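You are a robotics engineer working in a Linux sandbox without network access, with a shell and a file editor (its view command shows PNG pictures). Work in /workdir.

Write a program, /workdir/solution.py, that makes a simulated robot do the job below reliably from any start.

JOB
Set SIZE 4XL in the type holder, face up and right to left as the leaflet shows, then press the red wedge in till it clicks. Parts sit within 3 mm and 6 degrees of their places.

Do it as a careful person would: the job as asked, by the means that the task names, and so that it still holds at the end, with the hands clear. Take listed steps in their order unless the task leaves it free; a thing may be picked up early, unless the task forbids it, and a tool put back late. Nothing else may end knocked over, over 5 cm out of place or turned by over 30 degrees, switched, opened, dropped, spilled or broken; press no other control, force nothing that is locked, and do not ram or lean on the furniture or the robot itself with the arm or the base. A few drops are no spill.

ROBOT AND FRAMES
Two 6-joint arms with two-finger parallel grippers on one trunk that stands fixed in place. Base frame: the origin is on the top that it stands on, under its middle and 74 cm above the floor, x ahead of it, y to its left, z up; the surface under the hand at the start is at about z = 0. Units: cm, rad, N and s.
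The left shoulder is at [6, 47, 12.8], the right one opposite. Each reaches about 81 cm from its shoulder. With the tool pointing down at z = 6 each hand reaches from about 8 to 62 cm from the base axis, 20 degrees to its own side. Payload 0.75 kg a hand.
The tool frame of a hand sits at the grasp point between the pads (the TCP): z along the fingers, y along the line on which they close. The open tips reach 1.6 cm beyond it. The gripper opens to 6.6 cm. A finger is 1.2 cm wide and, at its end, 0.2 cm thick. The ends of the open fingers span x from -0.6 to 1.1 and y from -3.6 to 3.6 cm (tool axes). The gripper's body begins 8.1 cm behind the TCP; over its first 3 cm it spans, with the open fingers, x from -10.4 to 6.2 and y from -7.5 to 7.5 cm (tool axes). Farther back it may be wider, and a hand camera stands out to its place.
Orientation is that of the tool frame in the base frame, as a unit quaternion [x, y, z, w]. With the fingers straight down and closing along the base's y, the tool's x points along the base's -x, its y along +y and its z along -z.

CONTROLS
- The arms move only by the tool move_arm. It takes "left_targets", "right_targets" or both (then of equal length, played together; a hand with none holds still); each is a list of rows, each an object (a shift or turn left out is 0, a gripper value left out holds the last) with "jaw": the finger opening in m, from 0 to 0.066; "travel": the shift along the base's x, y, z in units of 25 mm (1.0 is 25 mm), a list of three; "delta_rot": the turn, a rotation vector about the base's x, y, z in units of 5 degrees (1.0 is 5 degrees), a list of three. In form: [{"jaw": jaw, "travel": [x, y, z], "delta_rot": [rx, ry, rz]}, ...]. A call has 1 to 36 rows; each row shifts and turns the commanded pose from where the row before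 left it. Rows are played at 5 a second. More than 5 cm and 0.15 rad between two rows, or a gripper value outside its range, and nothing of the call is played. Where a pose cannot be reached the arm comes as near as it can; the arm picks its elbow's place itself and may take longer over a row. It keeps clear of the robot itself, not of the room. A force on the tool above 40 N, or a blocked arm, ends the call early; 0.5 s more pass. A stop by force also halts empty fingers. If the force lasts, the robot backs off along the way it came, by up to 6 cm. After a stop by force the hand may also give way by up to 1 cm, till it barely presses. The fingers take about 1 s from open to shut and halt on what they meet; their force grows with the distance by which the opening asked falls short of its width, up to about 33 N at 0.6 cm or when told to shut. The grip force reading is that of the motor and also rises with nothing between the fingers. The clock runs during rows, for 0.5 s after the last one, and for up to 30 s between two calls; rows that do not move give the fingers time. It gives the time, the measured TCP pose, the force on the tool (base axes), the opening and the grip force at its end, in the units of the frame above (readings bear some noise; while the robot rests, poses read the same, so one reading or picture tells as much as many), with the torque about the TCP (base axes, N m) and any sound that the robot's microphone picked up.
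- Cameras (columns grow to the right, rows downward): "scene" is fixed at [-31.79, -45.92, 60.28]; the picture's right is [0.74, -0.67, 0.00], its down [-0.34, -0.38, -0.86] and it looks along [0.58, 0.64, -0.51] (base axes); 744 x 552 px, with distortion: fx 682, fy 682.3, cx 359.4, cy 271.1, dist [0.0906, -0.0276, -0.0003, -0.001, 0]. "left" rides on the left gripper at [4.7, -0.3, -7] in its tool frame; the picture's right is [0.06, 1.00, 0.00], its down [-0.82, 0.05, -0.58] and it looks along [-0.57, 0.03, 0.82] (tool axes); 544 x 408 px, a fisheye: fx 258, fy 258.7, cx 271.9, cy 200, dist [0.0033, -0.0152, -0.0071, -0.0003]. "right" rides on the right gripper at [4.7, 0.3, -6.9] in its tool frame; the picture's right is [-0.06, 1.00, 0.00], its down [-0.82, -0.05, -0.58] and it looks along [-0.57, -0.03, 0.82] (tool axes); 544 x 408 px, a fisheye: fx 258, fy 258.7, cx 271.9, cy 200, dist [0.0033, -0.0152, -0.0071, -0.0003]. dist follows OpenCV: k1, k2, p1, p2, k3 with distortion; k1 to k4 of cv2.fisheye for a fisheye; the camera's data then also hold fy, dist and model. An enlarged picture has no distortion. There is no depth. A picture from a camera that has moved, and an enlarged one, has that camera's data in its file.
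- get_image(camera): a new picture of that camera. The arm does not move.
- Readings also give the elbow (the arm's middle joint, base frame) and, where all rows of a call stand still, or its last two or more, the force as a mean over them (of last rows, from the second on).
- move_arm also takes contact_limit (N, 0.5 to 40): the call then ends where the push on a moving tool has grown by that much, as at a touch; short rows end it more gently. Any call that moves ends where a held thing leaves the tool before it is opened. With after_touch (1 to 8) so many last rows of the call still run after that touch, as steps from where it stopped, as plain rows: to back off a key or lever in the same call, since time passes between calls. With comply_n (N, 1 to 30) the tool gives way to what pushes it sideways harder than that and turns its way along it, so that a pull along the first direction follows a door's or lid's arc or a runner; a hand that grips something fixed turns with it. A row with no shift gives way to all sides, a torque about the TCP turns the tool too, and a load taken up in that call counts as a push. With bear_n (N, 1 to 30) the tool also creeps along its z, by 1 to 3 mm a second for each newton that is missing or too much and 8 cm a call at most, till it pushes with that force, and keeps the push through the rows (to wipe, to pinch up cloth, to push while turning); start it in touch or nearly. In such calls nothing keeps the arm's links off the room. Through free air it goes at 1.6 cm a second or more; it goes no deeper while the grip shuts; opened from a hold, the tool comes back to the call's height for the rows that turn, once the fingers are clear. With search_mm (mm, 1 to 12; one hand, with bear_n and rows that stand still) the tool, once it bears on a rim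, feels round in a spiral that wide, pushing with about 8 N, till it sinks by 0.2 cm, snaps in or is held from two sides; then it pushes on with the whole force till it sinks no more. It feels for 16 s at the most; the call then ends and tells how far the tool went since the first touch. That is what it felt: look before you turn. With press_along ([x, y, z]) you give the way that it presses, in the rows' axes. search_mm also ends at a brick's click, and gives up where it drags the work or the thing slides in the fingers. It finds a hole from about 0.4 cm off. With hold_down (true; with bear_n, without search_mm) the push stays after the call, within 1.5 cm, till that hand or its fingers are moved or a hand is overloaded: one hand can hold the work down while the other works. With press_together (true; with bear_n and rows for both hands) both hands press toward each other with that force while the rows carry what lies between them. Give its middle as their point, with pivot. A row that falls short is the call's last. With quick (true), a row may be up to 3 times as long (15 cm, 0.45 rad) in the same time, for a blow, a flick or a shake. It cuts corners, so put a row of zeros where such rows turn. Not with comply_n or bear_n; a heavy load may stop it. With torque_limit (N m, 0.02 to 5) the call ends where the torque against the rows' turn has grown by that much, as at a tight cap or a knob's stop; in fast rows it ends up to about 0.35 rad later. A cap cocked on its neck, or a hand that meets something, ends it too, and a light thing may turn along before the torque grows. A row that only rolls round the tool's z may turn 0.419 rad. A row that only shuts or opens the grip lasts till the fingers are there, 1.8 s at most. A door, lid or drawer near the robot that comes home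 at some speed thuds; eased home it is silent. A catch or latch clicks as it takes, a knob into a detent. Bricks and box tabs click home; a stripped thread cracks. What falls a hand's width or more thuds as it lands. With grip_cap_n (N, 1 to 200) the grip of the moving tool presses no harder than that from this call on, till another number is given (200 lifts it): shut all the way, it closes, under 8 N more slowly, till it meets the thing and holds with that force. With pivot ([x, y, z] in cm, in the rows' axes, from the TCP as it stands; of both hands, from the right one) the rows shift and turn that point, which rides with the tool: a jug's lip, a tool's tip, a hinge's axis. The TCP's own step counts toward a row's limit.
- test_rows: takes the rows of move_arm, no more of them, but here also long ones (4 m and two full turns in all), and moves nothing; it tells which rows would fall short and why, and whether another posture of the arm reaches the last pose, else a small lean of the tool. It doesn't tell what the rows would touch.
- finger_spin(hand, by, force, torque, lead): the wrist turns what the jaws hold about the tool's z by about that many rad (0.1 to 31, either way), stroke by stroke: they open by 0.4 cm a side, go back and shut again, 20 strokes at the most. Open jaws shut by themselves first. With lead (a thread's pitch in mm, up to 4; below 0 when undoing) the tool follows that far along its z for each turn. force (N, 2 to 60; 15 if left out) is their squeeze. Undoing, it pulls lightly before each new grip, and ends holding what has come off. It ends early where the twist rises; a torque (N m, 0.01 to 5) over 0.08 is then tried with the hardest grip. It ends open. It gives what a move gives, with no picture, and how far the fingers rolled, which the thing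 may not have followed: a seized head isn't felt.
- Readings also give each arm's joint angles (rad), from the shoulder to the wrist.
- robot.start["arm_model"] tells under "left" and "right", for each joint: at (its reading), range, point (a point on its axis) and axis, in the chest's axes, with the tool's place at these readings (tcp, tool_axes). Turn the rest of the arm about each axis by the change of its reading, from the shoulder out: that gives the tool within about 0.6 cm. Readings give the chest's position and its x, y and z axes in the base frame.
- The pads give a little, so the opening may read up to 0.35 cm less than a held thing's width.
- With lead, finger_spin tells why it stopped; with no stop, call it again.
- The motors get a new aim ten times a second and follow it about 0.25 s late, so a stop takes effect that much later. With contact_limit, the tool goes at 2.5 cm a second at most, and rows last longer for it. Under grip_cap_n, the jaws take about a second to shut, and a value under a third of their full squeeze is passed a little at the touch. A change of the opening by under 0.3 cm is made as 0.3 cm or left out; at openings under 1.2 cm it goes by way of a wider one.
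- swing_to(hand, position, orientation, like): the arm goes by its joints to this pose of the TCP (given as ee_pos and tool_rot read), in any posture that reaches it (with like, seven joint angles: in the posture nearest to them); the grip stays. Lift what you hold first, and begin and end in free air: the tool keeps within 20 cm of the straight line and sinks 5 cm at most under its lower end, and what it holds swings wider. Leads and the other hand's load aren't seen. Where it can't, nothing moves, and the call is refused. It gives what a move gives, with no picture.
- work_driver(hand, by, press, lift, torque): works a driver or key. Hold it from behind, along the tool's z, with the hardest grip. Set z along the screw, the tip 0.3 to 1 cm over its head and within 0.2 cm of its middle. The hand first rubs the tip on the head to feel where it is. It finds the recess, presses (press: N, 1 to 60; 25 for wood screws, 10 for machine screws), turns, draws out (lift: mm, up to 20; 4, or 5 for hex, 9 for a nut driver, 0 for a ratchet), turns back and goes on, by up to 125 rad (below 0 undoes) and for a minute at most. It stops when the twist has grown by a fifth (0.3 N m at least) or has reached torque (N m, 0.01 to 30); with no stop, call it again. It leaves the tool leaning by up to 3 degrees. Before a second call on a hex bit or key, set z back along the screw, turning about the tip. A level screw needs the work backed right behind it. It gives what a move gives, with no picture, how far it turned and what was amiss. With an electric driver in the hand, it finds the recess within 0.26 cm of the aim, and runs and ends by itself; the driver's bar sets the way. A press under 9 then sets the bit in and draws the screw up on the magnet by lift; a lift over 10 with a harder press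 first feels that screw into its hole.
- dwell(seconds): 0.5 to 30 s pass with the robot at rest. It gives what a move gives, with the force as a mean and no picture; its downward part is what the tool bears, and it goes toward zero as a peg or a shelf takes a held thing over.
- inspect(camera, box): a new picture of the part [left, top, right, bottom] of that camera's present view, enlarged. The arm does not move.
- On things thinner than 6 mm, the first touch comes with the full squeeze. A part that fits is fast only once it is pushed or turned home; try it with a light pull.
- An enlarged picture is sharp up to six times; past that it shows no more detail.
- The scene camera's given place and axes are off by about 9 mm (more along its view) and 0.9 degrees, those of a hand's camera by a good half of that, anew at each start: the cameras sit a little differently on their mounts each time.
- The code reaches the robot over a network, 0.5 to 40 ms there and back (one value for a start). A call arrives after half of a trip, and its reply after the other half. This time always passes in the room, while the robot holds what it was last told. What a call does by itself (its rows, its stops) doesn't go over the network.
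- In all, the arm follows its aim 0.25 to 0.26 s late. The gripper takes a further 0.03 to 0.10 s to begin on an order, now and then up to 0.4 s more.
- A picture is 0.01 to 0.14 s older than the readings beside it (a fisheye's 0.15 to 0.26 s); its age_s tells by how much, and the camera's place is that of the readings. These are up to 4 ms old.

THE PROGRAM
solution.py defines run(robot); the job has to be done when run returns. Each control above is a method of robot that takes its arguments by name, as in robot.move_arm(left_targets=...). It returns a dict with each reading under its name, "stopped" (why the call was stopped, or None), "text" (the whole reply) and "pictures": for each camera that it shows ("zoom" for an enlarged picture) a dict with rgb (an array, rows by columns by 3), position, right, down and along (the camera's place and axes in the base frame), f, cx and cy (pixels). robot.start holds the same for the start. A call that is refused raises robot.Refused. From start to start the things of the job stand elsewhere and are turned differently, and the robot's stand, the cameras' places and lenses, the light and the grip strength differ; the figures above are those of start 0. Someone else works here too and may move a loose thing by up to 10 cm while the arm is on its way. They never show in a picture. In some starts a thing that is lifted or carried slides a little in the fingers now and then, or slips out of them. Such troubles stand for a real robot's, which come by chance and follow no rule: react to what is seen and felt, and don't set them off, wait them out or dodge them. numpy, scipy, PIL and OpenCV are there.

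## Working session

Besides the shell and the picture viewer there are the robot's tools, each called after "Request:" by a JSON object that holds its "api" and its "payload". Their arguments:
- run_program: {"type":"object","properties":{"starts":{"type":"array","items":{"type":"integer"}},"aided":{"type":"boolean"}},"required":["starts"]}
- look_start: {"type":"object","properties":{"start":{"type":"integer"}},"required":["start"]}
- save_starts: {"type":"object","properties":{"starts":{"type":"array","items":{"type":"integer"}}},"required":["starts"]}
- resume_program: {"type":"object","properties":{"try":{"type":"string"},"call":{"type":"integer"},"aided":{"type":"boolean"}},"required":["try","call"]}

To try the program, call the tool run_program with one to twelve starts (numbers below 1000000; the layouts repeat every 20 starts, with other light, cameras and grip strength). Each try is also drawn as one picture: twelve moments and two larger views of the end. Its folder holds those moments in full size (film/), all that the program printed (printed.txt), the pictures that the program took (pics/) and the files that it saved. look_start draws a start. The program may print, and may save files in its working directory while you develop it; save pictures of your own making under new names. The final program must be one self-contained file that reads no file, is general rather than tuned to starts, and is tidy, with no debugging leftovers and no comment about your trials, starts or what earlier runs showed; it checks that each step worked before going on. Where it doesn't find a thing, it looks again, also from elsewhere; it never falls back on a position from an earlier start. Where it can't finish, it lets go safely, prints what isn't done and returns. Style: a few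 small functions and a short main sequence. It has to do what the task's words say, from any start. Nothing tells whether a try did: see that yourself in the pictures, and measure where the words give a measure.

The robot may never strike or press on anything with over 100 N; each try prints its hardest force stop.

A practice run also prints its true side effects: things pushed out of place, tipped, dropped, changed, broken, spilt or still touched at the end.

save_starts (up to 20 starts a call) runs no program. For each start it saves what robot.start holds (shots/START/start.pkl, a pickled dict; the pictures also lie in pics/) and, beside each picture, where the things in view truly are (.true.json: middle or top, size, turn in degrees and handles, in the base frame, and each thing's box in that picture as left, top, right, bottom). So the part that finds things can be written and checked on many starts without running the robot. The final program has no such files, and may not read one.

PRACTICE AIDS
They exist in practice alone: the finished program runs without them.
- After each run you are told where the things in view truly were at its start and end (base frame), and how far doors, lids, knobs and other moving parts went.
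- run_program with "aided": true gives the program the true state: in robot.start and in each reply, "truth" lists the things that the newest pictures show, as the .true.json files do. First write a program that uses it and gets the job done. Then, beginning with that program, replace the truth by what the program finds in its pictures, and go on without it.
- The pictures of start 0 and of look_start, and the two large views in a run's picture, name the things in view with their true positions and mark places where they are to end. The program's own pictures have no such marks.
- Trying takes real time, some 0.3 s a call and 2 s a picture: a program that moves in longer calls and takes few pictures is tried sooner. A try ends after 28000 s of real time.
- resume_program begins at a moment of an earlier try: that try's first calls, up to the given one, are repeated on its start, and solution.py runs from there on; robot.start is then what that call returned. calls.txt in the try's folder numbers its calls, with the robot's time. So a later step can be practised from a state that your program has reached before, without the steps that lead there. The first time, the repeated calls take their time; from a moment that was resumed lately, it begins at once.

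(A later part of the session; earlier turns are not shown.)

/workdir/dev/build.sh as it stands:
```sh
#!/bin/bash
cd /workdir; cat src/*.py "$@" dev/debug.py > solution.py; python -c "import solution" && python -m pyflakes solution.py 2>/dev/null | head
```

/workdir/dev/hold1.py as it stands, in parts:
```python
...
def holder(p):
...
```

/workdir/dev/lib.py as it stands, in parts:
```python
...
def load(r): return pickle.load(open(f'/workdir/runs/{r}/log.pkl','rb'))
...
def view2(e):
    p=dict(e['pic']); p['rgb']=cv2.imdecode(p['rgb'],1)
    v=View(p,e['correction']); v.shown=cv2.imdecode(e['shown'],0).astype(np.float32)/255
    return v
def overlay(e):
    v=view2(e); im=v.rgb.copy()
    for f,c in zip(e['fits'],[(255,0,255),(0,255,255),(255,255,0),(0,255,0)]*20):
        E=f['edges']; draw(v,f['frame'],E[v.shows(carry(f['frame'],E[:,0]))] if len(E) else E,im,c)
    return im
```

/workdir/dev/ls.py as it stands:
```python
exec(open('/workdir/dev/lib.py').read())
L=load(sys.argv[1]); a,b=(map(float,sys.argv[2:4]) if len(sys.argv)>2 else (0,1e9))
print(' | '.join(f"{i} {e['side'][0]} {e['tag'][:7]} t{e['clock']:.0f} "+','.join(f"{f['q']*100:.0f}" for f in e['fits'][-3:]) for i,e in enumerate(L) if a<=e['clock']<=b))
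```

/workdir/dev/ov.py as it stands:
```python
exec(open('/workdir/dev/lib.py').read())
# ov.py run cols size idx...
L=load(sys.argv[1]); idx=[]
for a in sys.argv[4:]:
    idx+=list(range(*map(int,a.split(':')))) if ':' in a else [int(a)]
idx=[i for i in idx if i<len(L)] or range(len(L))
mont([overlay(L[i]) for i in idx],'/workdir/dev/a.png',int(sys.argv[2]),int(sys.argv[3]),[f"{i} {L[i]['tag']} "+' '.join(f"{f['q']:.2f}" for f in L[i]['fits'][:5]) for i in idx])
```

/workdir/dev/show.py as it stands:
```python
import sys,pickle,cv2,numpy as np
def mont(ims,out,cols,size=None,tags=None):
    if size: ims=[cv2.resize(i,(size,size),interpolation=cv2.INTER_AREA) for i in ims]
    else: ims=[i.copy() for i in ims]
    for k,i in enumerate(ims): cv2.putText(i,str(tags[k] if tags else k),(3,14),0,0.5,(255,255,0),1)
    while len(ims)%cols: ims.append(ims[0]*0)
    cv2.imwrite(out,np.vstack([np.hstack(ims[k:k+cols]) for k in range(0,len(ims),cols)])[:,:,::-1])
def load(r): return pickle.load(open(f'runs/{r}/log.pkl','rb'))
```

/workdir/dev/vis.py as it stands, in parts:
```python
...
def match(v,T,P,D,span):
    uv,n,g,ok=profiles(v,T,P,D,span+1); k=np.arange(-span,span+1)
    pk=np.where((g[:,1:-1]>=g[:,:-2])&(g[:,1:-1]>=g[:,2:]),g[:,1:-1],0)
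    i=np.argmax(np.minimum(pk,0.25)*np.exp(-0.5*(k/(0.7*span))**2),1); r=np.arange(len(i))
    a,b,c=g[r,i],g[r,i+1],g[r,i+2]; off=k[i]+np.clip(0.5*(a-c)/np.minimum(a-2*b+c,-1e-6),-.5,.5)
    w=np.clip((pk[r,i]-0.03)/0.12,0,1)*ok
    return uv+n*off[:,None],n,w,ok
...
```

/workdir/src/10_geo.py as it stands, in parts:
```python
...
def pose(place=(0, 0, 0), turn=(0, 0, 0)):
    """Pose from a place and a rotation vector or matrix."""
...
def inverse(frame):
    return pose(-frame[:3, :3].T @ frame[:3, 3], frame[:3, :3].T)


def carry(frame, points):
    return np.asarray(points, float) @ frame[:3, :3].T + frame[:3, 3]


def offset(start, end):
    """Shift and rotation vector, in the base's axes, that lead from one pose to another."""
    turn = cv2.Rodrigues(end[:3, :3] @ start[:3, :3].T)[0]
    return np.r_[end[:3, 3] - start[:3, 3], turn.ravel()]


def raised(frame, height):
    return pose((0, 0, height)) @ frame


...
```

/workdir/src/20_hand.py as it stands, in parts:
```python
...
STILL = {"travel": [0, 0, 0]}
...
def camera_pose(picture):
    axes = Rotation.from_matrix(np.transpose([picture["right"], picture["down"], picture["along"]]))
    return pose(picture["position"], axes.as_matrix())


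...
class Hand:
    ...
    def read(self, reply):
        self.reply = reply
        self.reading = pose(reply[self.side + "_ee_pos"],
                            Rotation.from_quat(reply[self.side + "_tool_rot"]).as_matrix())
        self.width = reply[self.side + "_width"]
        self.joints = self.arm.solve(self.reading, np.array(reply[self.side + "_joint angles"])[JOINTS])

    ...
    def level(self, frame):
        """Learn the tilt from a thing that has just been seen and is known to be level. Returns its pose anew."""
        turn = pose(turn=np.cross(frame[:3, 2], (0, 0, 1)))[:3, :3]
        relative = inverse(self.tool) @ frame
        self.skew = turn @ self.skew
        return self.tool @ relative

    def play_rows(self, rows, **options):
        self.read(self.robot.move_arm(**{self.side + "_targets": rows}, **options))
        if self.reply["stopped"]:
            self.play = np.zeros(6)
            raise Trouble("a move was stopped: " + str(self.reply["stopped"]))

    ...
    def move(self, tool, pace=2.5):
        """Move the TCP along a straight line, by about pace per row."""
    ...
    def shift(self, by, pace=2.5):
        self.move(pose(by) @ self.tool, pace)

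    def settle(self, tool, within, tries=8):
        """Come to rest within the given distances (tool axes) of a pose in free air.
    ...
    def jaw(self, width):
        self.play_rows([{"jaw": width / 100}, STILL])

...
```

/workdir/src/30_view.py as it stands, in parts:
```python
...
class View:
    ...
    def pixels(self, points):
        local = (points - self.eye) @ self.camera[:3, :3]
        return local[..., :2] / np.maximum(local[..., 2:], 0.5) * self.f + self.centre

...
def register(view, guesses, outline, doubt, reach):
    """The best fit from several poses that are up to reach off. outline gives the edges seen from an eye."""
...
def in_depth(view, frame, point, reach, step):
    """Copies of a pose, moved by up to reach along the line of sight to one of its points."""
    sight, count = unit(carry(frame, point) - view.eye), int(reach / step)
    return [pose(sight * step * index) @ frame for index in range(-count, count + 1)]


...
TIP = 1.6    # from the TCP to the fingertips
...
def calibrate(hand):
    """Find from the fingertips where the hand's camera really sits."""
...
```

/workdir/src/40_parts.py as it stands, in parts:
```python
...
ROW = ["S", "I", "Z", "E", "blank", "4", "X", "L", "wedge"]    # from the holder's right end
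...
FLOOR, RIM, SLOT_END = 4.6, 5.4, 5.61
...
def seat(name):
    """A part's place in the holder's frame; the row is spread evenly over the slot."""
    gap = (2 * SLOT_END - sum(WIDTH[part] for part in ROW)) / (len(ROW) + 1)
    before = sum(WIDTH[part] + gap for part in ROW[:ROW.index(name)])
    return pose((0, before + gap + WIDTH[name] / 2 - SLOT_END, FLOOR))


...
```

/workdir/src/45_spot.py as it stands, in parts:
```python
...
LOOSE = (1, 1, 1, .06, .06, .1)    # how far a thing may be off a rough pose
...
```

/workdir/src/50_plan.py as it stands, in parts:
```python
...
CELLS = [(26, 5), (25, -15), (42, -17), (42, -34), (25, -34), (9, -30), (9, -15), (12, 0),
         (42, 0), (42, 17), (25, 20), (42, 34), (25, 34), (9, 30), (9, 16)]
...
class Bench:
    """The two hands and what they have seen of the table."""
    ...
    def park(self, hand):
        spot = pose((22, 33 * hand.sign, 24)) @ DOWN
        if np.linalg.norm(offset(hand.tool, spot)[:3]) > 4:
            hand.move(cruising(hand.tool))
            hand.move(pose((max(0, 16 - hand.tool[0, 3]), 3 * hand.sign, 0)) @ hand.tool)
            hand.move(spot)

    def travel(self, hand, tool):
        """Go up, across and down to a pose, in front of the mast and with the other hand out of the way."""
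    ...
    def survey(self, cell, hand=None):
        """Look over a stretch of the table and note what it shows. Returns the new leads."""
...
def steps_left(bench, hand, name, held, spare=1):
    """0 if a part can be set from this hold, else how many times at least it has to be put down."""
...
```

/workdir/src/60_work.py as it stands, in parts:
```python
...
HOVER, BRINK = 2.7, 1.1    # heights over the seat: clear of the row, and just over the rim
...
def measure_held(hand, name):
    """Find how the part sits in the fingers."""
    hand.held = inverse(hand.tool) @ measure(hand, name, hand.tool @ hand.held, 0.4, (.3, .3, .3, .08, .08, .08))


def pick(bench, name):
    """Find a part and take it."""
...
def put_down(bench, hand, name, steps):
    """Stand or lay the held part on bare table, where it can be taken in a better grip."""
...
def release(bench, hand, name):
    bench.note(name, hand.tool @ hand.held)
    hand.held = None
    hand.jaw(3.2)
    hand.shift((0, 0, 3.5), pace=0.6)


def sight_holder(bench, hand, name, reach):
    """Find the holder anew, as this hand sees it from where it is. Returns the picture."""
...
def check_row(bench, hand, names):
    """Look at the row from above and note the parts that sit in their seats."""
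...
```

```bash
cd /workdir && export OMP_NUM_THREADS=1; python dev/ov.py 018_start0 3 520 35 36 47 48 73 75; df -h /workdir | tail -1; ls -d --time-style=full-iso -l runs/012* runs/011* runs/017*; ls -l --time-style=full-iso runs/012*/printed.txt runs/012*/solution.py
```

```text
/dev/vda        252G  2.5G   79G   4% /
drwxr-xr-x 4 agent agent 4096 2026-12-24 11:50:58.655974693 +0000 runs/011_start1
drwxr-xr-x 4 agent agent 4096 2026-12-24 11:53:20.671980683 +0000 runs/012_start13
drwxr-xr-x 4 agent agent 4096 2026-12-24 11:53:20.187980663 +0000 runs/012_start15
drwxr-xr-x 4 agent agent 4096 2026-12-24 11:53:19.483980633 +0000 runs/012_start16
drwxr-xr-x 4 agent agent 4096 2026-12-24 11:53:16.707980516 +0000 runs/012_start18
drwxr-xr-x 4 agent agent 4096 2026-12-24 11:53:31.319981132 +0000 runs/012_start5
drwxr-xr-x 4 agent agent 4096 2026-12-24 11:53:27.395980967 +0000 runs/012_start6
drwxr-xr-x 4 agent agent 4096 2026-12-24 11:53:33.115981208 +0000 runs/012_start8
drwxr-xr-x 4 agent agent 4096 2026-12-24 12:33:27.356082193 +0000 runs/017_start0
-rw-r--r-- 1 agent agent    61 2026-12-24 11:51:39.807976429 +0000 runs/012_start13/printed.txt
-rw-r--r-- 1 agent agent 17890 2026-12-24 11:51:28.660553289 +0000 runs/012_start13/solution.py
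-rw-r--r-- 1 agent agent    61 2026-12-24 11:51:37.923976350 +0000 runs/012_start15/printed.txt
-rw-r--r-- 1 agent agent 17890 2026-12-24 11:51:28.468080961 +0000 runs/012_start15/solution.py
-rw-r--r-- 1 agent agent    61 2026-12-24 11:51:38.663976381 +0000 runs/012_start16/printed.txt
-rw-r--r-- 1 agent agent 17890 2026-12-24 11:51:29.536132815 +0000 runs/012_start16/solution.py
-rw-r--r-- 1 agent agent    60 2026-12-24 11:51:39.703976425 +0000 runs/012_start18/printed.txt
-rw-r--r-- 1 agent agent 17890 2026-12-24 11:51:30.382336870 +0000 runs/012_start18/solution.py
-rw-r--r-- 1 agent agent    61 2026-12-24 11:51:56.791977145 +0000 runs/012_start5/printed.txt
-rw-r--r-- 1 agent agent 17890 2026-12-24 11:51:46.276510629 +0000 runs/012_start5/solution.py
-rw-r--r-- 1 agent agent    82 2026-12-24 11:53:11.879980313 +0000 runs/012_start6/printed.txt
-rw-r--r-- 1 agent agent 17890 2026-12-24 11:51:45.585395534 +0000 runs/012_start6/solution.py
-rw-r--r-- 1 agent agent    60 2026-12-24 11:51:57.891977192 +0000 runs/012_start8/printed.txt
-rw-r--r-- 1 agent agent 17890 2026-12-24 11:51:48.054914401 +0000 runs/012_start8/solution.py
```

View /workdir/dev/a.png

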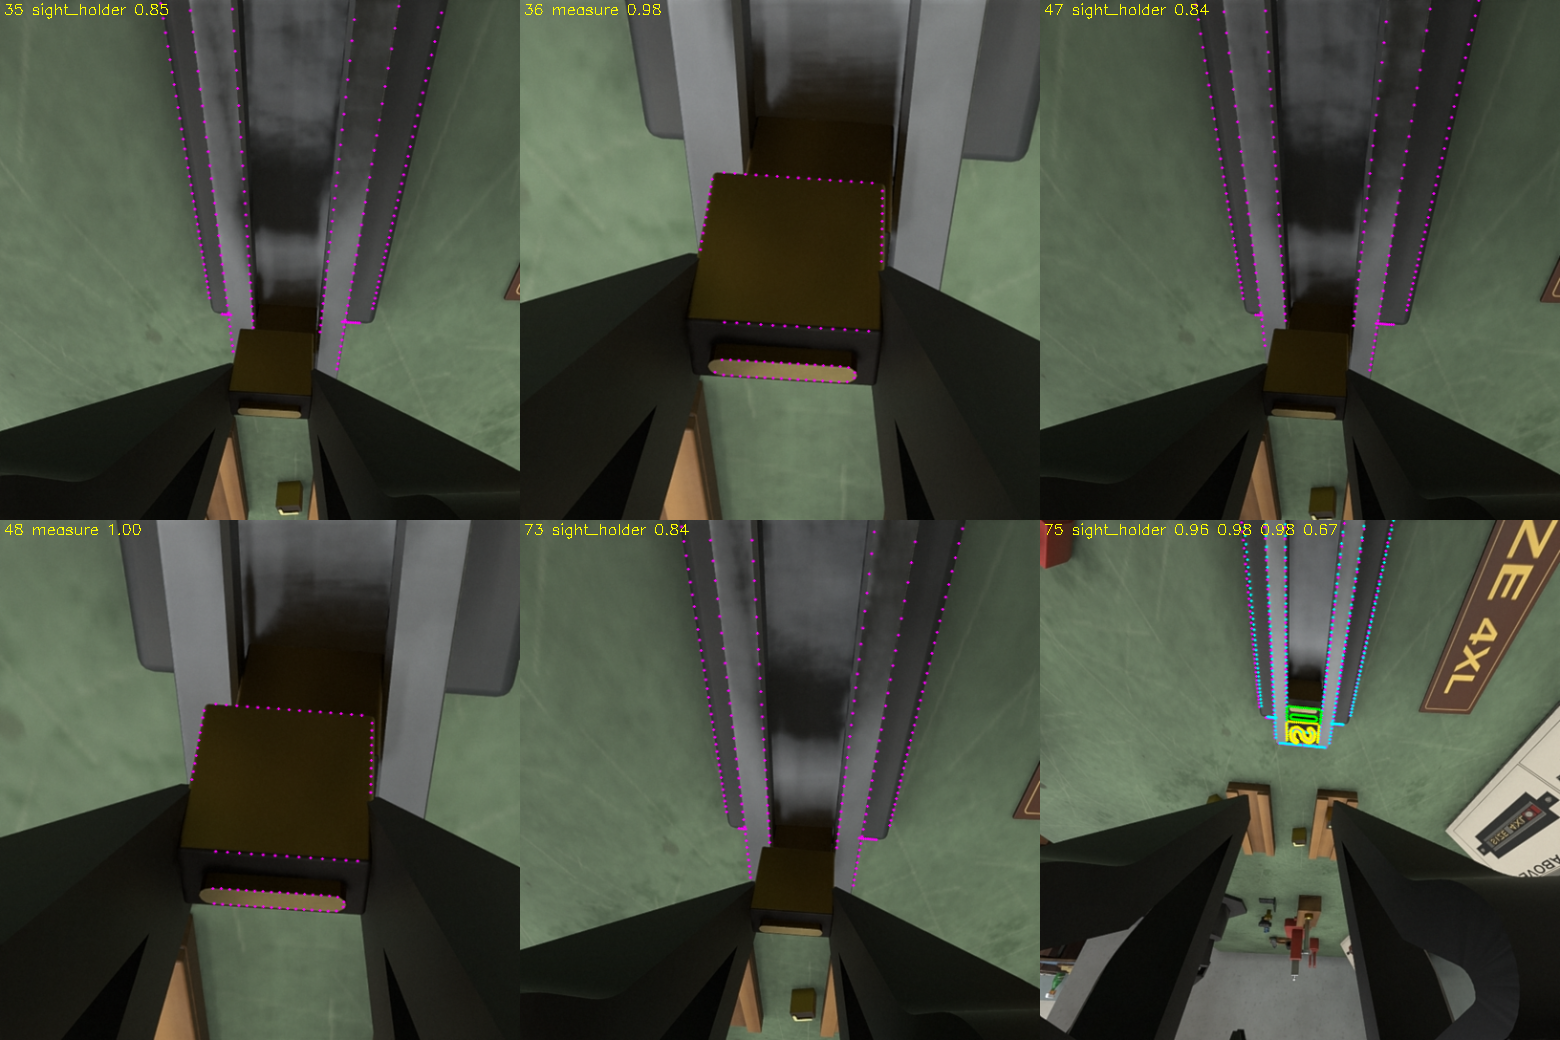

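```bash
cd /workdir && export OMP_NUM_THREADS=1; cat > /tmp/a.py <<'E'
exec(open('/workdir/dev/lib.py').read())
L=load('018_start0')
H=None
for i in range(33,76):
    e=L[i]; f=e['fits'][-1 if e['tag']!='sight_holder' or i!=75 else 1]['frame']
    if e['tag']=='sight_holder':
        H=f; print(i,'H',f[:3,3]+f[:3,2]*5.4-f[:3,1]*3.9,np.degrees(offset(np.eye(4),f)[3:]),'tool',e['tool'][:3,3])
    else:
        r=inverse(H)@f; h=inverse(e['tool'])@f
        print(i,'     part in H',r[:3,3],np.degrees(offset(np.eye(4),r)[3:]),' tip',carry(inverse(h),(0,0,TIP)))
E
python /tmp/a.py; sed -n 1,3p runs/018_start0/calls.txt; ls runs/018_start0/film
```

```text
33 H [28.89  5.23  5.4 ] [ 0.23 -0.03 -2.49] tool [28.2   5.82 15.35]
34 H [28.6   5.1   5.35] [ 0.84  0.09 -2.61] tool [28.87  6.15 11.2 ]
35 H [28.73  5.1   5.39] [ 1.22 -0.12 -2.43] tool [28.66  5.85 10.22]
36      part in H [-0.18 -3.57  7.16] [ 1.48  0.45 -0.84]  tip [0.06 0.   1.55]
37 H [28.69  5.02  5.4 ] [ 1.54 -0.18 -2.48] tool [28.83  5.94 10.42]
38      part in H [ 0.07 -3.39  7.47] [-1.67 -0.65  0.31]  tip [ 0.07 -0.09  1.43]
39 H [28.69  5.03  5.39] [ 1.75 -0.08 -2.49] tool [28.79  5.73 10.37]
40      part in H [ 0.01 -3.48  7.43] [-0.53 -0.48  0.71]  tip [ 0.08 -0.14  1.43]
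41 H [28.69  5.01  5.38] [ 1.8  -0.07 -2.49] tool [28.78  5.74 10.36]
42      part in H [-0.01 -3.45  7.44] [-0.52 -0.35 -0.1 ]  tip [ 0.06 -0.13  1.41]
43 H [28.67  4.99  5.4 ] [ 1.93 -0.07 -2.53] tool [28.75  5.67 10.26]
44      part in H [-0.05 -3.49  7.29] [-0.17  0.01  0.01]  tip [ 0.08 -0.12  1.44]
45 H [28.7   4.99  5.41] [ 1.9  -0.04 -2.52] tool [28.81  5.58 10.22]
46      part in H [ 0.   -3.57  7.28] [-0.24 -0.14 -0.22]  tip [ 0.07 -0.14  1.4 ]
47 H [28.67  4.99  5.4 ] [ 1.91 -0.09 -2.54] tool [28.72  5.71 10.33]
48      part in H [-0.11 -3.51  7.24] [ 1.81  0.71 -0.93]  tip [0.09 0.   1.56]
49 H [28.69  4.96  5.38] [ 1.93 -0.13 -2.51] tool [28.73  5.88 10.41]
50      part in H [-0.04 -3.31  7.53] [-0.96 -0.74  0.79]  tip [ 0.05 -0.1   1.38]
51 H [28.68  4.96  5.38] [ 2.04 -0.09 -2.54] tool [28.7   5.61 10.13]
52      part in H [-0.14 -3.65  7.11] [ 0.84  0.67 -0.89]  tip [0.1  0.03 1.52]
53 H [28.69  4.97  5.4 ] [ 1.92 -0.12 -2.54] tool [28.76  5.75 10.22]
54      part in H [-0.02 -3.43  7.3 ] [-1.49 -0.7   0.79]  tip [ 0.07 -0.14  1.4 ]
55      part in H [-0.1 -3.4 11.5] [ 0.94  0.61 -0.58]  tip [ 0.08 -0.1   1.43]
56 H [28.9   5.14  5.39] [ 0.17  0.15 -2.38] tool [28.88  4.95 14.65]
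57 H [28.7   5.1   5.38] [ 0.45 -0.11 -2.3 ] tool [29.06  6.18 11.42]
58 H [28.7   5.04  5.36] [ 1.08 -0.25 -2.5 ] tool [28.85  5.86 10.26]
59      part in H [ 0.06 -3.49  7.36] [-1.01  0.05  0.19]  tip [ 0.06 -0.1   1.44]
60 H [28.71  5.02  5.42] [ 1.44 -0.28 -2.53] tool [28.86  5.65 10.2 ]
61      part in H [ 0.06 -3.6   7.23] [-0.65 -0.14  0.14]  tip [ 0.08 -0.12  1.44]
62 H [28.68  4.99  5.4 ] [ 1.54 -0.29 -2.55] tool [28.9   5.74 10.18]
63      part in H [ 0.11 -3.48  7.24] [ 0.22 -0.09  0.23]  tip [ 0.09 -0.09  1.42]
64 H [28.68  5.02  5.44] [ 1.53 -0.33 -2.57] tool [28.83  5.74 10.21]
65      part in H [ 0.04 -3.52  7.23] [0.14 0.05 0.16]  tip [ 0.08 -0.09  1.42]
66 H [28.7   4.99  5.4 ] [ 1.58 -0.28 -2.54] tool [28.81  5.82 10.32]
67      part in H [ 0.03 -3.42  7.35] [-0.06 -0.21 -0.2 ]  tip [ 0.07 -0.07  1.45]
68 H [28.74  5.02  5.37] [ 1.63 -0.25 -2.53] tool [28.79  5.7  10.33]
69      part in H [-0.05 -3.52  7.46] [-0.36 -0.31  0.35]  tip [ 0.08 -0.13  1.38]
70      part in H [ 0.05 -3.24  9.82] [ 0.08  0.35 -0.53]  tip [ 0.07 -0.09  1.42]
71 H [28.88  5.46  5.72] [-0.38 -0.93 -2.37] tool [28.87  5.1  14.74]
72 H [28.65  5.53  5.64] [-0.36 -0.09 -2.17] tool [28.86  6.31 11.53]
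73 H [28.63  5.54  5.6 ] [-0.44 -0.07 -2.24] tool [28.73  6.32 10.4 ]
74      part in H [-0.04 -3.65  7.19] [ 0.88  0.25 -0.44]  tip [ 0.1  -0.05  1.52]
75 H [28.68  5.38  5.41] [ 0.37 -1.07 -2.31] tool [28.61  5.77 14.84]
1 0.9 s move_arm
2 2.1 s move_arm
3 5.3 s move_arm
00_0s.png
01_49s.png
02_113s.png
03_175s.png
04_277s.png
05_426s.png
06_664s.png
07_822s.png
08_1014s.png
09_1250s.png
10_1622s.png
11_1908s.png
```

```bash
cd /workdir && export OMP_NUM_THREADS=1; python dev/ls.py 018_start0 465 640; cat > /tmp/a.py <<'E'
exec(open('/workdir/dev/lib.py').read())
L=load('018_start0')
ims=[];lab=[]
for i in (75,80,81,82):
    e=L[i]; v=view2(e); H=e['fits'][0]['frame']
    c=v.pixels(carry(H,(0,-4,6.5))); r=110
    for im in (v.rgb,overlay(e)):
        M=np.array([[520/2/r,0,260-c[0]*260/r],[0,520/2/r,260-c[1]*260/r]])
        im=cv2.warpAffine(im,M,(520,520),flags=cv2.INTER_CUBIC)
        ims.append((255*(im/255)**.7).astype(np.uint8)); lab.append(str(i))
mont(ims,'/workdir/dev/a.png',4,420,lab)
E
python /tmp/a.py
```

```text
79 r measure t468 98 | 80 r sight_h t475 89,90 | 81 r sight_h t478 89 | 82 r sight_h t482 74 | 83 r measure t482 77 | 84 r sight_h t484 77 | 85 r measure t484 82 | 86 r sight_h t487 76 | 87 r measure t487 71 | 88 r sight_h t493 80 | 89 r measure t493 76 | 90 r sight_h t509 90 | 91 r measure t509 79 | 92 r sight_h t514 91 | 93 r measure t514 72 | 94 r sight_h t518 91 | 95 r measure t518 75 | 96 r sight_h t532 92 | 97 r measure t532 77 | 98 r sight_h t541 90 | 99 r measure t541 71 | 100 r sight_h t553 89 | 101 r measure t553 73 | 102 r sight_h t557 92 | 103 r measure t557 75 | 104 r sight_h t569 85 | 105 r measure t569 77 | 106 r measure t575 78 | 107 r sight_h t578 91,87 | 108 r sight_h t581 81 | 109 r sight_h t587 89 | 110 r measure t587 73 | 111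 r sight_h t596 91 | 112 r measure t596 72 | 113 r sight_h t610 89,69,99 | 114 l look t620 98,73 | 115 l measure t631 98,82 | 116 l measure t636 92,74
```

View /workdir/dev/a.png

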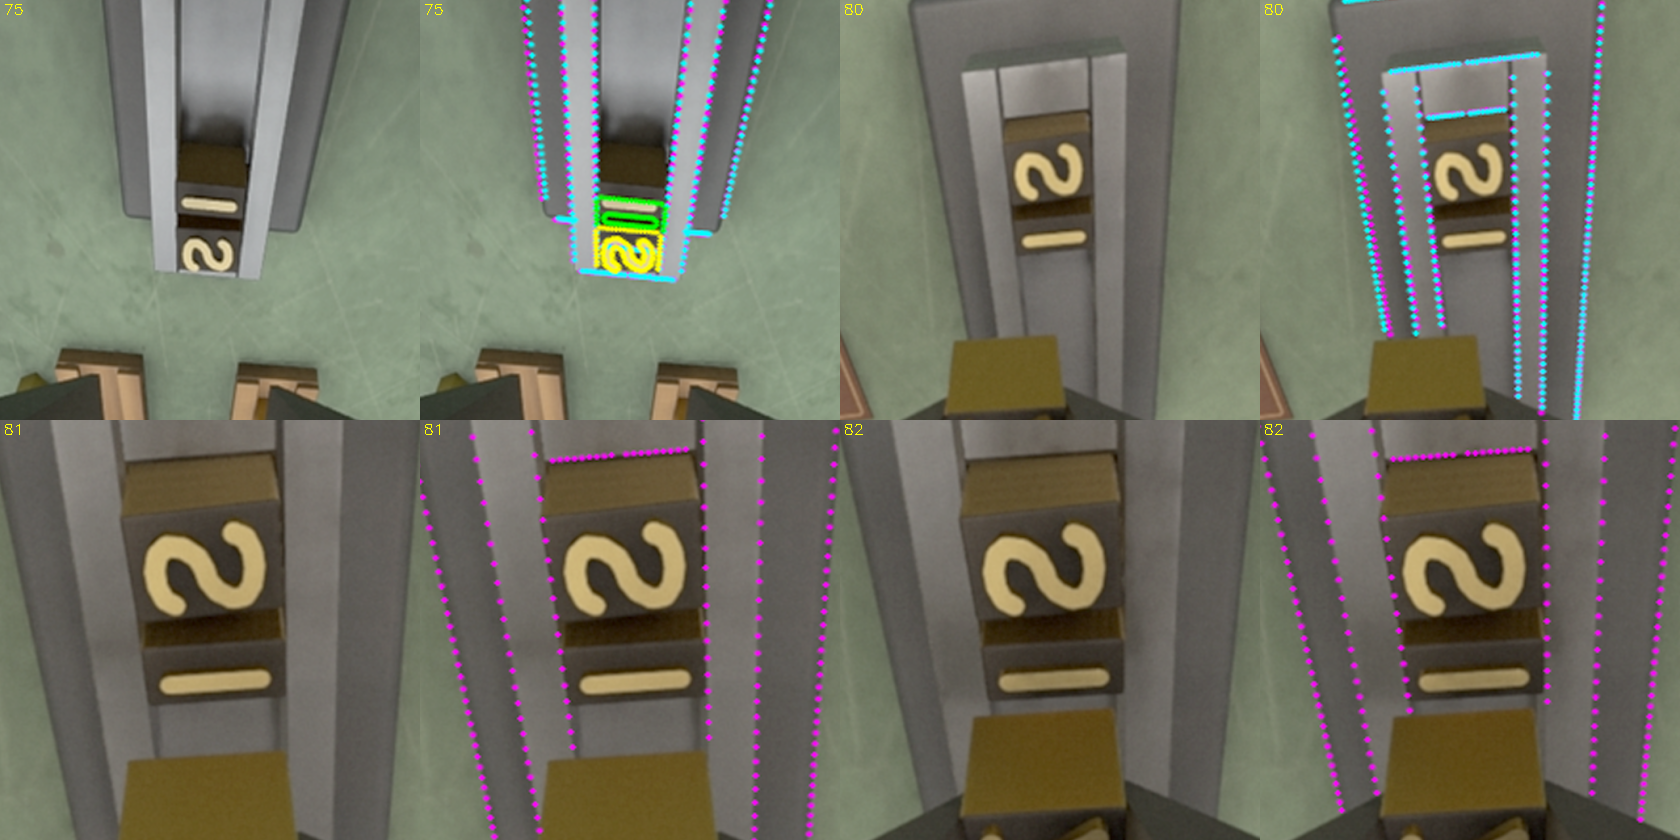

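```bash
cd /workdir && export OMP_NUM_THREADS=1; cat > /tmp/a.py <<'E'
exec(open('/workdir/dev/lib.py').read())
L=load('018_start0')
for i in (33,34,35,56,57,68,71,72,73,75):
    e=L[i]; v=view2(e); H=e['fits'][0]['frame']
    print(i,'f',round(v.f),v.rgb.shape,'eye',v.eye, 'logged',H[:3,3]+H[:3,2]*5.4-H[:3,1]*3.9,'cam dev',offset(e['reading']@(inverse(L[33]['reading'])@camera_pose(L[33]['pic'])),camera_pose(e['pic']))*[1,1,1,57,57,57], 'age',e['pic'].get('age_s'))
    seen=[]
    for g in in_depth(v,H,(0,-3.9,RIM),.8,.2):
        m=register(v,[g],holder_outline,LOOSE,.3); f=m.frame; p=f[:3,3]+f[:3,2]*5.4-f[:3,1]*3.9
        if all(np.linalg.norm(p-q)>.05 for q in seen):
            seen.append(p); print('     ',p,np.degrees(offset(np.eye(4),f)[3:]),round(m.share,2),round(m.merit))
E
python /tmp/a.py
```

```text
33 f 252 (544, 544, 3) eye [28.65 11.9  20.13] logged [28.89  5.21  5.39] cam dev [0. 0. 0. 0. 0. 0.] age 0.222
      [28.89  5.34  5.6 ] [ 0.5  -1.14 -2.41] 0.97 143
      [28.89  5.2   5.39] [ 0.56 -0.01 -2.45] 0.97 146
34 f 432 (544, 544, 3) eye [29.52 12.2  16.04] logged [28.6   5.1   5.35] cam dev [-0.02  0.04  0.   -0.05  0.02  0.07] age 0.234
      [28.64  5.49  5.57] [-0.94 -0.89 -2.46] 0.83 68
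      [28.63  5.42  5.54] [-0.48 -0.98 -2.53] 0.79 59
      [28.6   5.03  5.34] [ 1.43  0.07 -2.66] 0.86 77
35 f 400 (544, 544, 3) eye [29.37 11.8  15.14] logged [28.73  5.1   5.39] cam dev [ 0.01  0.01 -0.    0.03  0.09  0.02] age 0.21
      [28.77  5.52  5.63] [-0.77 -0.78 -2.19] 0.82 63
      [28.73  5.07  5.38] [ 1.49 -0.17 -2.44] 0.84 68
      [28.74  5.17  5.34] [ 0.34  0.22 -2.38] 0.73 47
56 f 244 (544, 544, 3) eye [29.51 10.91 19.56] logged [28.89  5.08  5.33] cam dev [ 0.01  0.01 -0.   -0.03  0.16  0.05] age 0.206
      [28.91  5.23  5.59] [ 2.09 -0.83 -2.5 ] 0.89 115
      [28.89  5.11  5.4 ] [ 2.18 -0.18 -2.57] 0.89 117
      [28.89  5.08  5.34] [ 2.1   0.1  -2.42] 0.93 130
      [28.91  5.36  5.37] [ 0.26  0.15 -2.39] 0.91 121
57 f 441 (544, 544, 3) eye [29.7  12.26 16.22] logged [28.7   5.1   5.38] cam dev [ 0.01  0.05 -0.01 -0.01  0.07 -0.02] age 0.227
      [28.74  5.47  5.64] [-0.81 -1.15 -2.26] 0.81 64
      [28.7   5.08  5.4 ] [ 0.89 -0.23 -2.41] 0.87 77
68 f 402 (544, 544, 3) eye [29.43 11.69 15.23] logged [28.74  5.02  5.37] cam dev [ 0.01  0.03  0.01 -0.06  0.14 -0.01] age 0.237
      [28.78  5.52  5.64] [-0.88 -0.98 -2.28] 0.85 68
      [28.74  5.08  5.4 ] [ 1.42 -0.36 -2.54] 0.84 69
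71 f 248 (544, 544, 3) eye [29.52 11.05 19.67] logged [28.87  5.45  5.7 ] cam dev [ 0.01  0.    0.02 -0.01  0.12 -0.  ] age 0.229
      [28.87  5.45  5.71] [-0.32 -0.97 -2.47] 0.95 134
      [28.86  5.28  5.42] [-0.22  0.17 -2.47] 0.93 130
      [28.87  5.31  5.48] [-0.25 -1.92 -2.32] 0.94 132
      [28.86  5.17  5.35] [ 2.09  0.11 -2.49] 0.93 130
72 f 431 (544, 544, 3) eye [29.42 12.39 16.35] logged [28.65  5.53  5.64] cam dev [-0.03  0.03  0.02 -0.07  0.08  0.01] age 0.233
      [28.65  5.57  5.62] [-0.78 -0.31 -2.25] 0.86 74
      [28.61  5.13  5.39] [ 1.52  0.66 -2.41] 0.87 78
73 f 397 (544, 544, 3) eye [29.32 12.47 15.09] logged [28.63  5.54  5.6 ] cam dev [-0.01  0.02 -0.01  0.05  0.09  0.  ] age 0.225
      [28.48  6.22  6.65] [ 0.59  0.32 -2.49] 0.6 19
      [28.63  5.61  5.63] [-0.82 -0.1  -2.28] 0.86 72
      [28.6   5.11  5.37] [ 1.58  0.62 -2.49] 0.84 70
75 f 246 (544, 544, 3) eye [29.15 12.01 19.42] logged [28.68  5.57  5.67] cam dev [-0.01  0.03 -0.01 -0.03  0.08 -0.02] age 0.223
      [28.68  5.57  5.66] [-0.45 -0.17 -2.41] 0.96 134
      [28.67  5.38  5.4 ] [-0.27  1.02 -2.42] 0.96 136
      [28.68  5.6   5.45] [-1.58  1.02 -2.45] 0.91 119
```

```bash
cd /workdir
cat > dev/exp8.py <<'E'

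def run(robot):
    import re
    bench = Bench(robot)
    for hand in bench.hands: bench.park(hand)
    for hand in bench.hands: calibrate(hand); hand.jaw(6.6)
    for cell in CELLS:
        bench.survey(cell)
        if bench.holder is not None and {'S', 'I'} <= {l.kind for l in bench.leads}: break
    for name in ('S', 'I'):
        hand = pick(bench, name); measure_held(hand, name)
        if steps_left(bench, hand, name, hand.held, .4):
            put_down(bench, hand, name, 1); hand = pick(bench, name); measure_held(hand, name)
        bench.travel(hand, bench.holder @ raised(seat(name), 7) @ inverse(hand.held))
        sight_holder(bench, hand, name, 3); bench.holder = hand.level(bench.holder)
        entry = pose((0, .9, 0)) @ seat(name)
        where = lambda: offset(entry, inverse(bench.holder) @ hand.tool @ hand.held)[:3]
        hand.move(bench.holder @ raised(entry, HOVER + 1.2) @ inverse(hand.held), 1)
        sight_holder(bench, hand, name, .3)
        print(name, hand.side, inverse(hand.held)[:3, 2], hand.held[0, 1].round())
        for dx in (0.2, -0.2, .35, -.35, 0):
            aim = pose((dx, 0, 0)) @ entry
            hand.settle(bench.holder @ raised(aim, HOVER) @ inverse(hand.held), (.15, .07, .2))
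            sight_holder(bench, hand, name, .3); measure_held(hand, name)
            hand.move(bench.holder @ raised(aim, BRINK) @ inverse(hand.held), .3)
            w0, t0 = where(), hand.reply['clock']
            hand.read(robot.move_arm(**{hand.side + '_targets': [STILL] * 10}, bear_n=5, press_along=[0, 0, -1], search_mm=4))
            hand.play[:] = 0
            w1 = where(); t1 = hand.reply['clock']; stopped = hand.reply['stopped']
            text = [l for l in hand.reply['text'].split('\n') if not re.match('(left|right|chest|clock)', l)]
            print(dx, w0, '->', w1, round(t1 - t0, 1), hand.reply[hand.side + '_force'], stopped, text)
            sight_holder(bench, hand, name, .3); measure_held(hand, name); print('     seen', where(), 'tip', carry(inverse(hand.held), (0, 0, TIP)))
            if dx:
                hand.shift((0, 0, HOVER - w1[2] - .3), .5)
        for k in range(4):
            hand.read(robot.move_arm(**{hand.side + '_targets': [STILL] * 8}, bear_n=3, press_along=list(-bench.holder[:3, 1])))
            print('   side', where(), hand.reply[hand.side + '_force'], hand.reply['stopped'])
        release(bench, hand, name); hand.shift((0, 0, 3.5)); check_row(bench, hand, ROW[:ROW.index(name) + 1])
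E
dev/build.sh dev/exp8.py
```

```text
(no output)
```

Request:
{"api": "run_program", "payload": {"starts": [0,3]}}

```text
start 0: the program ran to its end; ended at 321 s after 175 calls; force stops 0; side effects: none; picture: runs/019_start0/film.png
truly, at the start (base frame, cm): letter s type middle [33.0, -24.3, 1.2], turned -104.0 degrees; letter i type middle [42.0, 26.6, 1.2], turned -101.0 degrees; letter z type middle [18.9, -9.3, 1.2], turned 29.0 degrees; letter e type middle [39.5, 36.1, 1.2], turned 9.0 degrees; blank type middle [39.4, 30.0, 1.0], turned 103.0 degrees; figure four type middle [37.5, -11.5, 1.2], turned 95.0 degrees; letter x type middle [17.9, 35.4, 2.4], turned -108.0 degrees; letter l type middle [28.7, -14.0, 1.2], turned -75.0 degrees; locking wedge middle [15.7, 9.7, 2.0], turned -42.0 degrees; letter t type middle [32.5, -8.3, 2.4], turned -90.0 degrees; type stick middle [32.5, -12.5, 0.9], turned -90.0 degrees; type stick middle [23.0, -12.5, 0.9], turned -90.0 degrees; type stick middle [32.5, 30.5, 0.9], turned -90.0 degrees; sample label middle [39.0, 9.0, 0.1], turned -87.0 degrees; letter m type middle [16.6, 31.4, 2.4], turned -108.0 degrees; type stick middle [16.6, 31.4, 0.9], turned -108.0 degrees
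truly, at the end (base frame, cm): letter s type middle [28.5, 4.1, 5.8], turned -89.0 degrees; letter i type middle [28.5, 5.1, 5.8], turned 91.0 degrees; letter z type middle [18.9, -9.3, 1.2], turned 29.0 degrees; letter e type middle [39.5, 36.1, 1.2], turned 9.0 degrees; blank type middle [39.4, 30.0, 1.0], turned 103.0 degrees; figure four type middle [37.5, -11.5, 1.2], turned 95.0 degrees; letter x type middle [17.9, 35.4, 2.4], turned -108.0 degrees; letter l type middle [28.7, -14.0, 1.2], turned -75.0 degrees; locking wedge middle [15.7, 9.7, 2.0], turned -42.0 degrees; sample label middle [39.0, 9.0, 0.1], turned -87.0 degrees; letter t type middle [32.5, -8.3, 2.4], turned -90.0 degrees; type stick middle [32.5, -12.5, 0.9], turned -90.0 degrees; type stick middle [23.0, -12.5, 0.9], turned -90.0 degrees; press ram middle [32.0, -44.8, 5.8], turned -90.0 degrees; lower die middle [32.0, -40.3, 3.7], turned -90.0 degrees; edge guide middle [22.2, -43.0, 1.0], turned 0.0 degrees
02  0.11 -0.18] tip [0.07 0.11 1.28]
   side [-0.02 -0.34 -0.17] [2.3, 7.4, 9.0] None
   side [-0.02 -0.67 -0.18] [3.9, 7.6, 8.2] None
   side [-0.02 -0.76 -0.18] [2.1, 8.7, 5.0] None
   side [-0.02 -0.76 -0.18] [4.6, 12.1, 6.8] None
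    S 0.98 [-0.02  0.01  0.  ]
I left [ 0.   -0.35 -0.94] 1.0
0.2 [ 0.33 -0.01  1.13] -> [ 0.01 -0.06  0.09] 7.8 [-0.1, 0.7, 2.0] stopped in row 10 (left hand): it sank and bears again, or is held from two sides; the commanded pose is now the measured one ['the left tool went since the first touch: [-0.4, 0.18, -0.8]', 'stopped in row 10 (left hand): it sank and bears again, or is held from two sides; the commanded pose is now the measured one']
     seen [-0.02  0.05  0.14] tip [0.11 0.19 1.45]
-0.2 [-0.32  0.04  0.98] -> [ 0.02 -0.34  0.23] 2.7 [0.6, -0.5, 0.4] stopped in row 10 (left hand): it sank and bears again, or is held from two sides; the commanded pose is now the measured one ['the left tool went since the first touch: [0.19, -0.21, -0.75]', 'stopped in row 10 (left hand): it sank and bears again, or is held from two sides; the commanded pose is now the measured one']
     seen [ 0.03 -0.36  0.1 ] tip [0.1  0.15 1.39]
0.35 [ 0.22 -0.01  1.02] -> [-0.05  0.04 -0.02] 5.8 [1.3, 2.0, 0.9] stopped in row 10 (left hand): it sank and bears again, or is held from two sides; the commanded pose is now the measured one ['the left tool went since the first touch: [-0.27, 0.17, -0.8]', 'stopped in row 10 (left hand): it sank and bears again, or is held from two sides; the commanded pose is now the measured one']
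     seen [0.04 0.19 0.01] tip [0.08 0.13 1.38]
-0.35 [-0.34  0.08  1.  ] -> [-0.09  0.06 -0.02] 2.6 [-0.3, 1.8, 2.0] stopped in row 10 (left hand): it sank and bears again, or is held from two sides; the commanded pose is now the measured one ['the left tool went since the first touch: [0.2, 0.07, -0.8]', 'stopped in row 10 (left hand): it sank and bears again, or is held from two sides; the commanded pose is now the measured one']
     seen [ 0.02 -0.09 -0.12] tip [0.11 0.2  1.44]
0 [0.05 0.03 1.17] -> [-0.07 -0.28 -0.1 ] 18.1 [4.0, -0.9, 5.5] None ['the left tool went since the first touch: [-0.09, -0.26, 0.0]']
     seen [ 0.01 -0.3  -0.15] tip [0.06 0.2  1.43]
   side [ 0.05 -0.69 -0.15] [-0.7, 5.3, 6.8] None
   side [ 0.06 -0.88 -0.13] [-0.8, 6.2, 5.2] None
   side [ 0.06 -1.03 -0.16] [-0.5, 5.5, 4.4] None
   side [ 0.07 -1.21 -0.16] [-1.5, 6.3, 4.6] None
    S 0.97 [-0.05 -0.03  0.  ]    I 1.0 [-0.05 -0.05 -0.06]

start 3: the program ran to its end; ended at 411 s after 203 calls; force stops 0; side effects: none; picture: runs/019_start3/film.png
truly, at the start (base frame, cm): letter s type middle [39.7, -28.3, 1.2], turned 43.0 degrees; letter i type middle [36.4, 22.6, 1.2], turned 161.0 degrees; letter z type middle [27.5, -10.2, 1.2], turned -64.0 degrees; letter e type middle [30.4, 28.9, 2.4], turned 84.0 degrees; blank type middle [29.9, 24.7, 2.2], turned -96.0 degrees; figure four type middle [39.7, -16.8, 1.2], turned 156.0 degrees; letter x type middle [14.7, 28.3, 1.2], turned -141.0 degrees; letter l type middle [26.8, -20.6, 1.2], turned -165.0 degrees; locking wedge middle [15.5, 2.4, 2.0], turned -144.0 degrees; letter t type middle [32.5, -13.3, 2.4], turned -90.0 degrees; type stick middle [29.9, 24.7, 0.9], turned -96.0 degrees; type stick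 middle [32.5, -17.5, 0.9], turned -90.0 degrees; letter m type middle [23.0, 25.5, 2.4], turned -90.0 degrees; type stick middle [23.0, 25.5, 0.9], turned -90.0 degrees; type stick middle [23.0, -17.5, 0.9], turned -90.0 degrees; sample label middle [39.0, 4.0, 0.1], turned -87.0 degrees
truly, at the end (base frame, cm): letter s type middle [28.5, -0.9, 5.8], turned -90.0 degrees; letter i type middle [28.4, 0.1, 5.9], turned 90.0 degrees; letter z type middle [27.5, -10.2, 1.2], turned -64.0 degrees; letter e type middle [30.4, 28.9, 2.4], turned 84.0 degrees; blank type middle [29.9, 24.7, 2.2], turned -96.0 degrees; figure four type middle [39.7, -16.8, 1.2], turned 156.0 degrees; letter x type middle [14.7, 28.3, 1.2], turned -141.0 degrees; letter l type middle [26.8, -20.6, 1.2], turned -165.0 degrees; locking wedge middle [15.5, 2.4, 2.0], turned -144.0 degrees; sample label middle [39.0, 4.0, 0.1], turned -87.0 degrees; letter t type middle [32.5, -13.3, 2.4], turned -90.0 degrees; type stick middle [23.0, -17.5, 0.9], turned -90.0 degrees; type stick middle [32.5, -17.5, 0.9], turned -90.0 degrees; lower die middle [32.0, -45.3, 3.7], turned -90.0 degrees; type stick middle [29.9, 24.7, 0.9], turned -96.0 degrees; press ram middle [32.0, -49.8, 5.8], turned -90.0 degrees
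 bears again, or is held from two sides; the commanded pose is now the measured one ['the right tool went since the first touch: [0.38, -0.7, -0.75]', 'stopped in row 10 (right hand): it sank and bears again, or is held from two sides; the commanded pose is now the measured one']
     seen [ 0.02 -0.84  0.11] tip [-0.02  0.17  1.29]
0 [0.07 0.02 1.35] -> [-0.05  0.24  0.14] 17.9 [0.2, 4.7, 8.8] None ['the right tool went since the first touch: [0.0, 0.19, -0.01]']
     seen [0.06 0.13 0.14] tip [-0.06  0.15  1.22]
   side [ 0.07 -0.18  0.16] [1.6, 8.4, 9.9] None
   side [ 0.07 -0.32  0.16] [2.0, 6.9, 10.3] None
   side [ 0.04 -0.52  0.15] [2.1, 8.2, 8.9] None
   side [ 0.04 -0.65  0.16] [2.2, 6.6, 10.1] None
    S 0.89 [-0.01  0.07 -0.06]
I left [-0.    0.01 -1.  ] -1.0
0.2 [0.06 0.   1.08] -> [-0.1   0.15 -0.05] 17.9 [-3.1, 5.7, 1.8] None ['the left tool went since the first touch: [-0.06, 0.27, -0.01]']
     seen [-0.02  0.16 -0.1 ] tip [-0.05  0.28  1.43]
-0.2 [-0.23  0.02  1.12] -> [-0.09 -0.04 -0.06] 18.2 [-1.0, 4.0, 8.8] None ['the left tool went since the first touch: [-0.03, -0.07, 0.0]']
     seen [ 0.01 -0.16 -0.04] tip [-0.03  0.36  1.38]
0.35 [0.3  0.07 1.02] -> [-0.1   0.21  0.1 ] 8.6 [-1.2, 1.8, 0.9] stopped in row 10 (left hand): it sank and bears again, or is held from two sides; the commanded pose is now the measured one ['the left tool went since the first touch: [-0.47, 0.34, -0.82]', 'stopped in row 10 (left hand): it sank and bears again, or is held from two sides; the commanded pose is now the measured one']
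     seen [-0.01  0.23  0.01] tip [0.01 0.3  1.29]
-0.35 [-0.4   0.04  1.08] -> [-0.05 -0.4  -0.02] 7.0 [-1.7, 3.9, -1.3] stopped in row 10 (left hand): it sank and bears again, or is held from two sides; the commanded pose is now the measured one ['the left tool went since the first touch: [0.33, -0.34, -0.81]', 'stopped in row 10 (left hand): it sank and bears again, or is held from two sides; the commanded pose is now the measured one']
     seen [ 0.2  -0.58  0.04] tip [-0.08  0.36  1.29]
0 [-0.08  0.03  1.06] -> [-0.06 -0.31 -0.02] 18.5 [0.0, 7.6, 8.3] None ['the left tool went since the first touch: [-0.06, -0.1, -0.01]']
     seen [-0.02 -0.18 -0.09] tip [0.03 0.26 1.38]
   side [-0.03 -0.34 -0.09] [0.5, 6.4, 7.7] None
   side [-0.01 -0.54 -0.11] [-0.1, 7.5, 8.3] None
   side [-0.03 -0.67 -0.1 ] [0.9, 6.6, 8.3] None
   side [-0.01 -0.88 -0.1 ] [-1.4, 7.8, 7.8] None
    S 1.0 [-0.05 -0.01 -0.05]    I 1.0 [-0.25  0.02  0.02]
```

```bash
cd /workdir; for s in 0 3; do sed -e 's/stopped in row 10 ([a-z]* hand): it sank and bears again, or is held from two sides; the commanded pose is now the measured one/SANK/g; s/tool went since the first touch//' runs/019_start$s/printed.txt | head -16 | cut -c1-200; done
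```

```text
S right [-0.    0.18 -0.98] -1.0
0.2 [ 0.14 -0.04  1.06] -> [ 0.01  0.06 -0.21] 18.1 [-7.7, -10.1, 7.5] None ['the right : [0.03, 0.0, 0.0]']
     seen [ 0.04  0.08 -0.18] tip [0.05 0.07 1.27]
-0.2 [-0.22 -0.1   1.13] -> [ 0.06 -0.2  -0.2 ] 2.9 [0.0, 1.6, 3.5] SANK ['the right : [0.22, -0.14, -0.8]', 'SANK']
     seen [ 0.06 -0.13 -0.19] tip [0.06 0.07 1.29]
0.35 [ 0.25 -0.06  1.1 ] -> [0.33 0.32 0.6 ] 17.8 [2.9, 7.2, 9.5] None ['the right : [-0.05, 0.17, -0.01]']
     seen [0.38 0.37 0.56] tip [0.07 0.02 1.35]
-0.35 [-0.38  0.04  1.06] -> [ 0.04 -0.63 -0.19] 16.0 [1.4, 1.4, 4.3] SANK ['the right : [0.41, -0.81, -0.77]', 'SANK']
     seen [ 0.05 -0.68 -0.14] tip [0.03 0.03 1.36]
0 [-0.09 -0.12  0.86] -> [ 0.06  0.08 -0.22] 17.9 [3.1, 7.9, 7.4] None ['the right : [-0.03, 0.1, 0.01]']
     seen [ 0.02  0.11 -0.18] tip [0.07 0.11 1.28]
   side [-0.02 -0.34 -0.17] [2.3, 7.4, 9.0] None
   side [-0.02 -0.67 -0.18] [3.9, 7.6, 8.2] None
   side [-0.02 -0.76 -0.18] [2.1, 8.7, 5.0] None
   side [-0.02 -0.76 -0.18] [4.6, 12.1, 6.8] None
    S 0.98 [-0.02  0.01  0.  ]
S right [-0.01  0.01 -1.  ] 1.0
0.2 [ 0.17 -0.02  1.09] -> [-0.02  0.25  0.04] 17.9 [3.2, 7.8, 8.0] None ['the right : [0.0, 0.1, -0.02]']
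     seen [0.08 0.5  0.13] tip [-0.06  0.15  1.23]
-0.2 [-0.2  -0.02  0.92] -> [-0.04  0.2   0.1 ] 18.2 [0.4, 0.3, 9.4] None ['the right : [0.01, 0.18, -0.01]']
     seen [0.07 0.41 0.15] tip [-0.06  0.12  1.23]
0.35 [ 0.43 -0.07  1.  ] -> [ 0.   -0.    0.19] 11.8 [1.1, 2.2, 4.6] SANK ['the right : [-0.43, 0.05, -0.81]', 'SANK']
     seen [ 0.05 -0.16  0.16] tip [-0.06  0.16  1.25]
-0.35 [-0.42 -0.14  0.95] -> [-0.04 -0.78  0.18] 11.7 [1.2, 2.8, 3.8] SANK ['the right : [0.38, -0.7, -0.75]', 'SANK']
     seen [ 0.02 -0.84  0.11] tip [-0.02  0.17  1.29]
0 [0.07 0.02 1.35] -> [-0.05  0.24  0.14] 17.9 [0.2, 4.7, 8.8] None ['the right : [0.0, 0.19, -0.01]']
     seen [0.06 0.13 0.14] tip [-0.06  0.15  1.22]
   side [ 0.07 -0.18  0.16] [1.6, 8.4, 9.9] None
   side [ 0.07 -0.32  0.16] [2.0, 6.9, 10.3] None
   side [ 0.04 -0.52  0.15] [2.1, 8.2, 8.9] None
   side [ 0.04 -0.65  0.16] [2.2, 6.6, 10.1] None
    S 0.89 [-0.01  0.07 -0.06]
```

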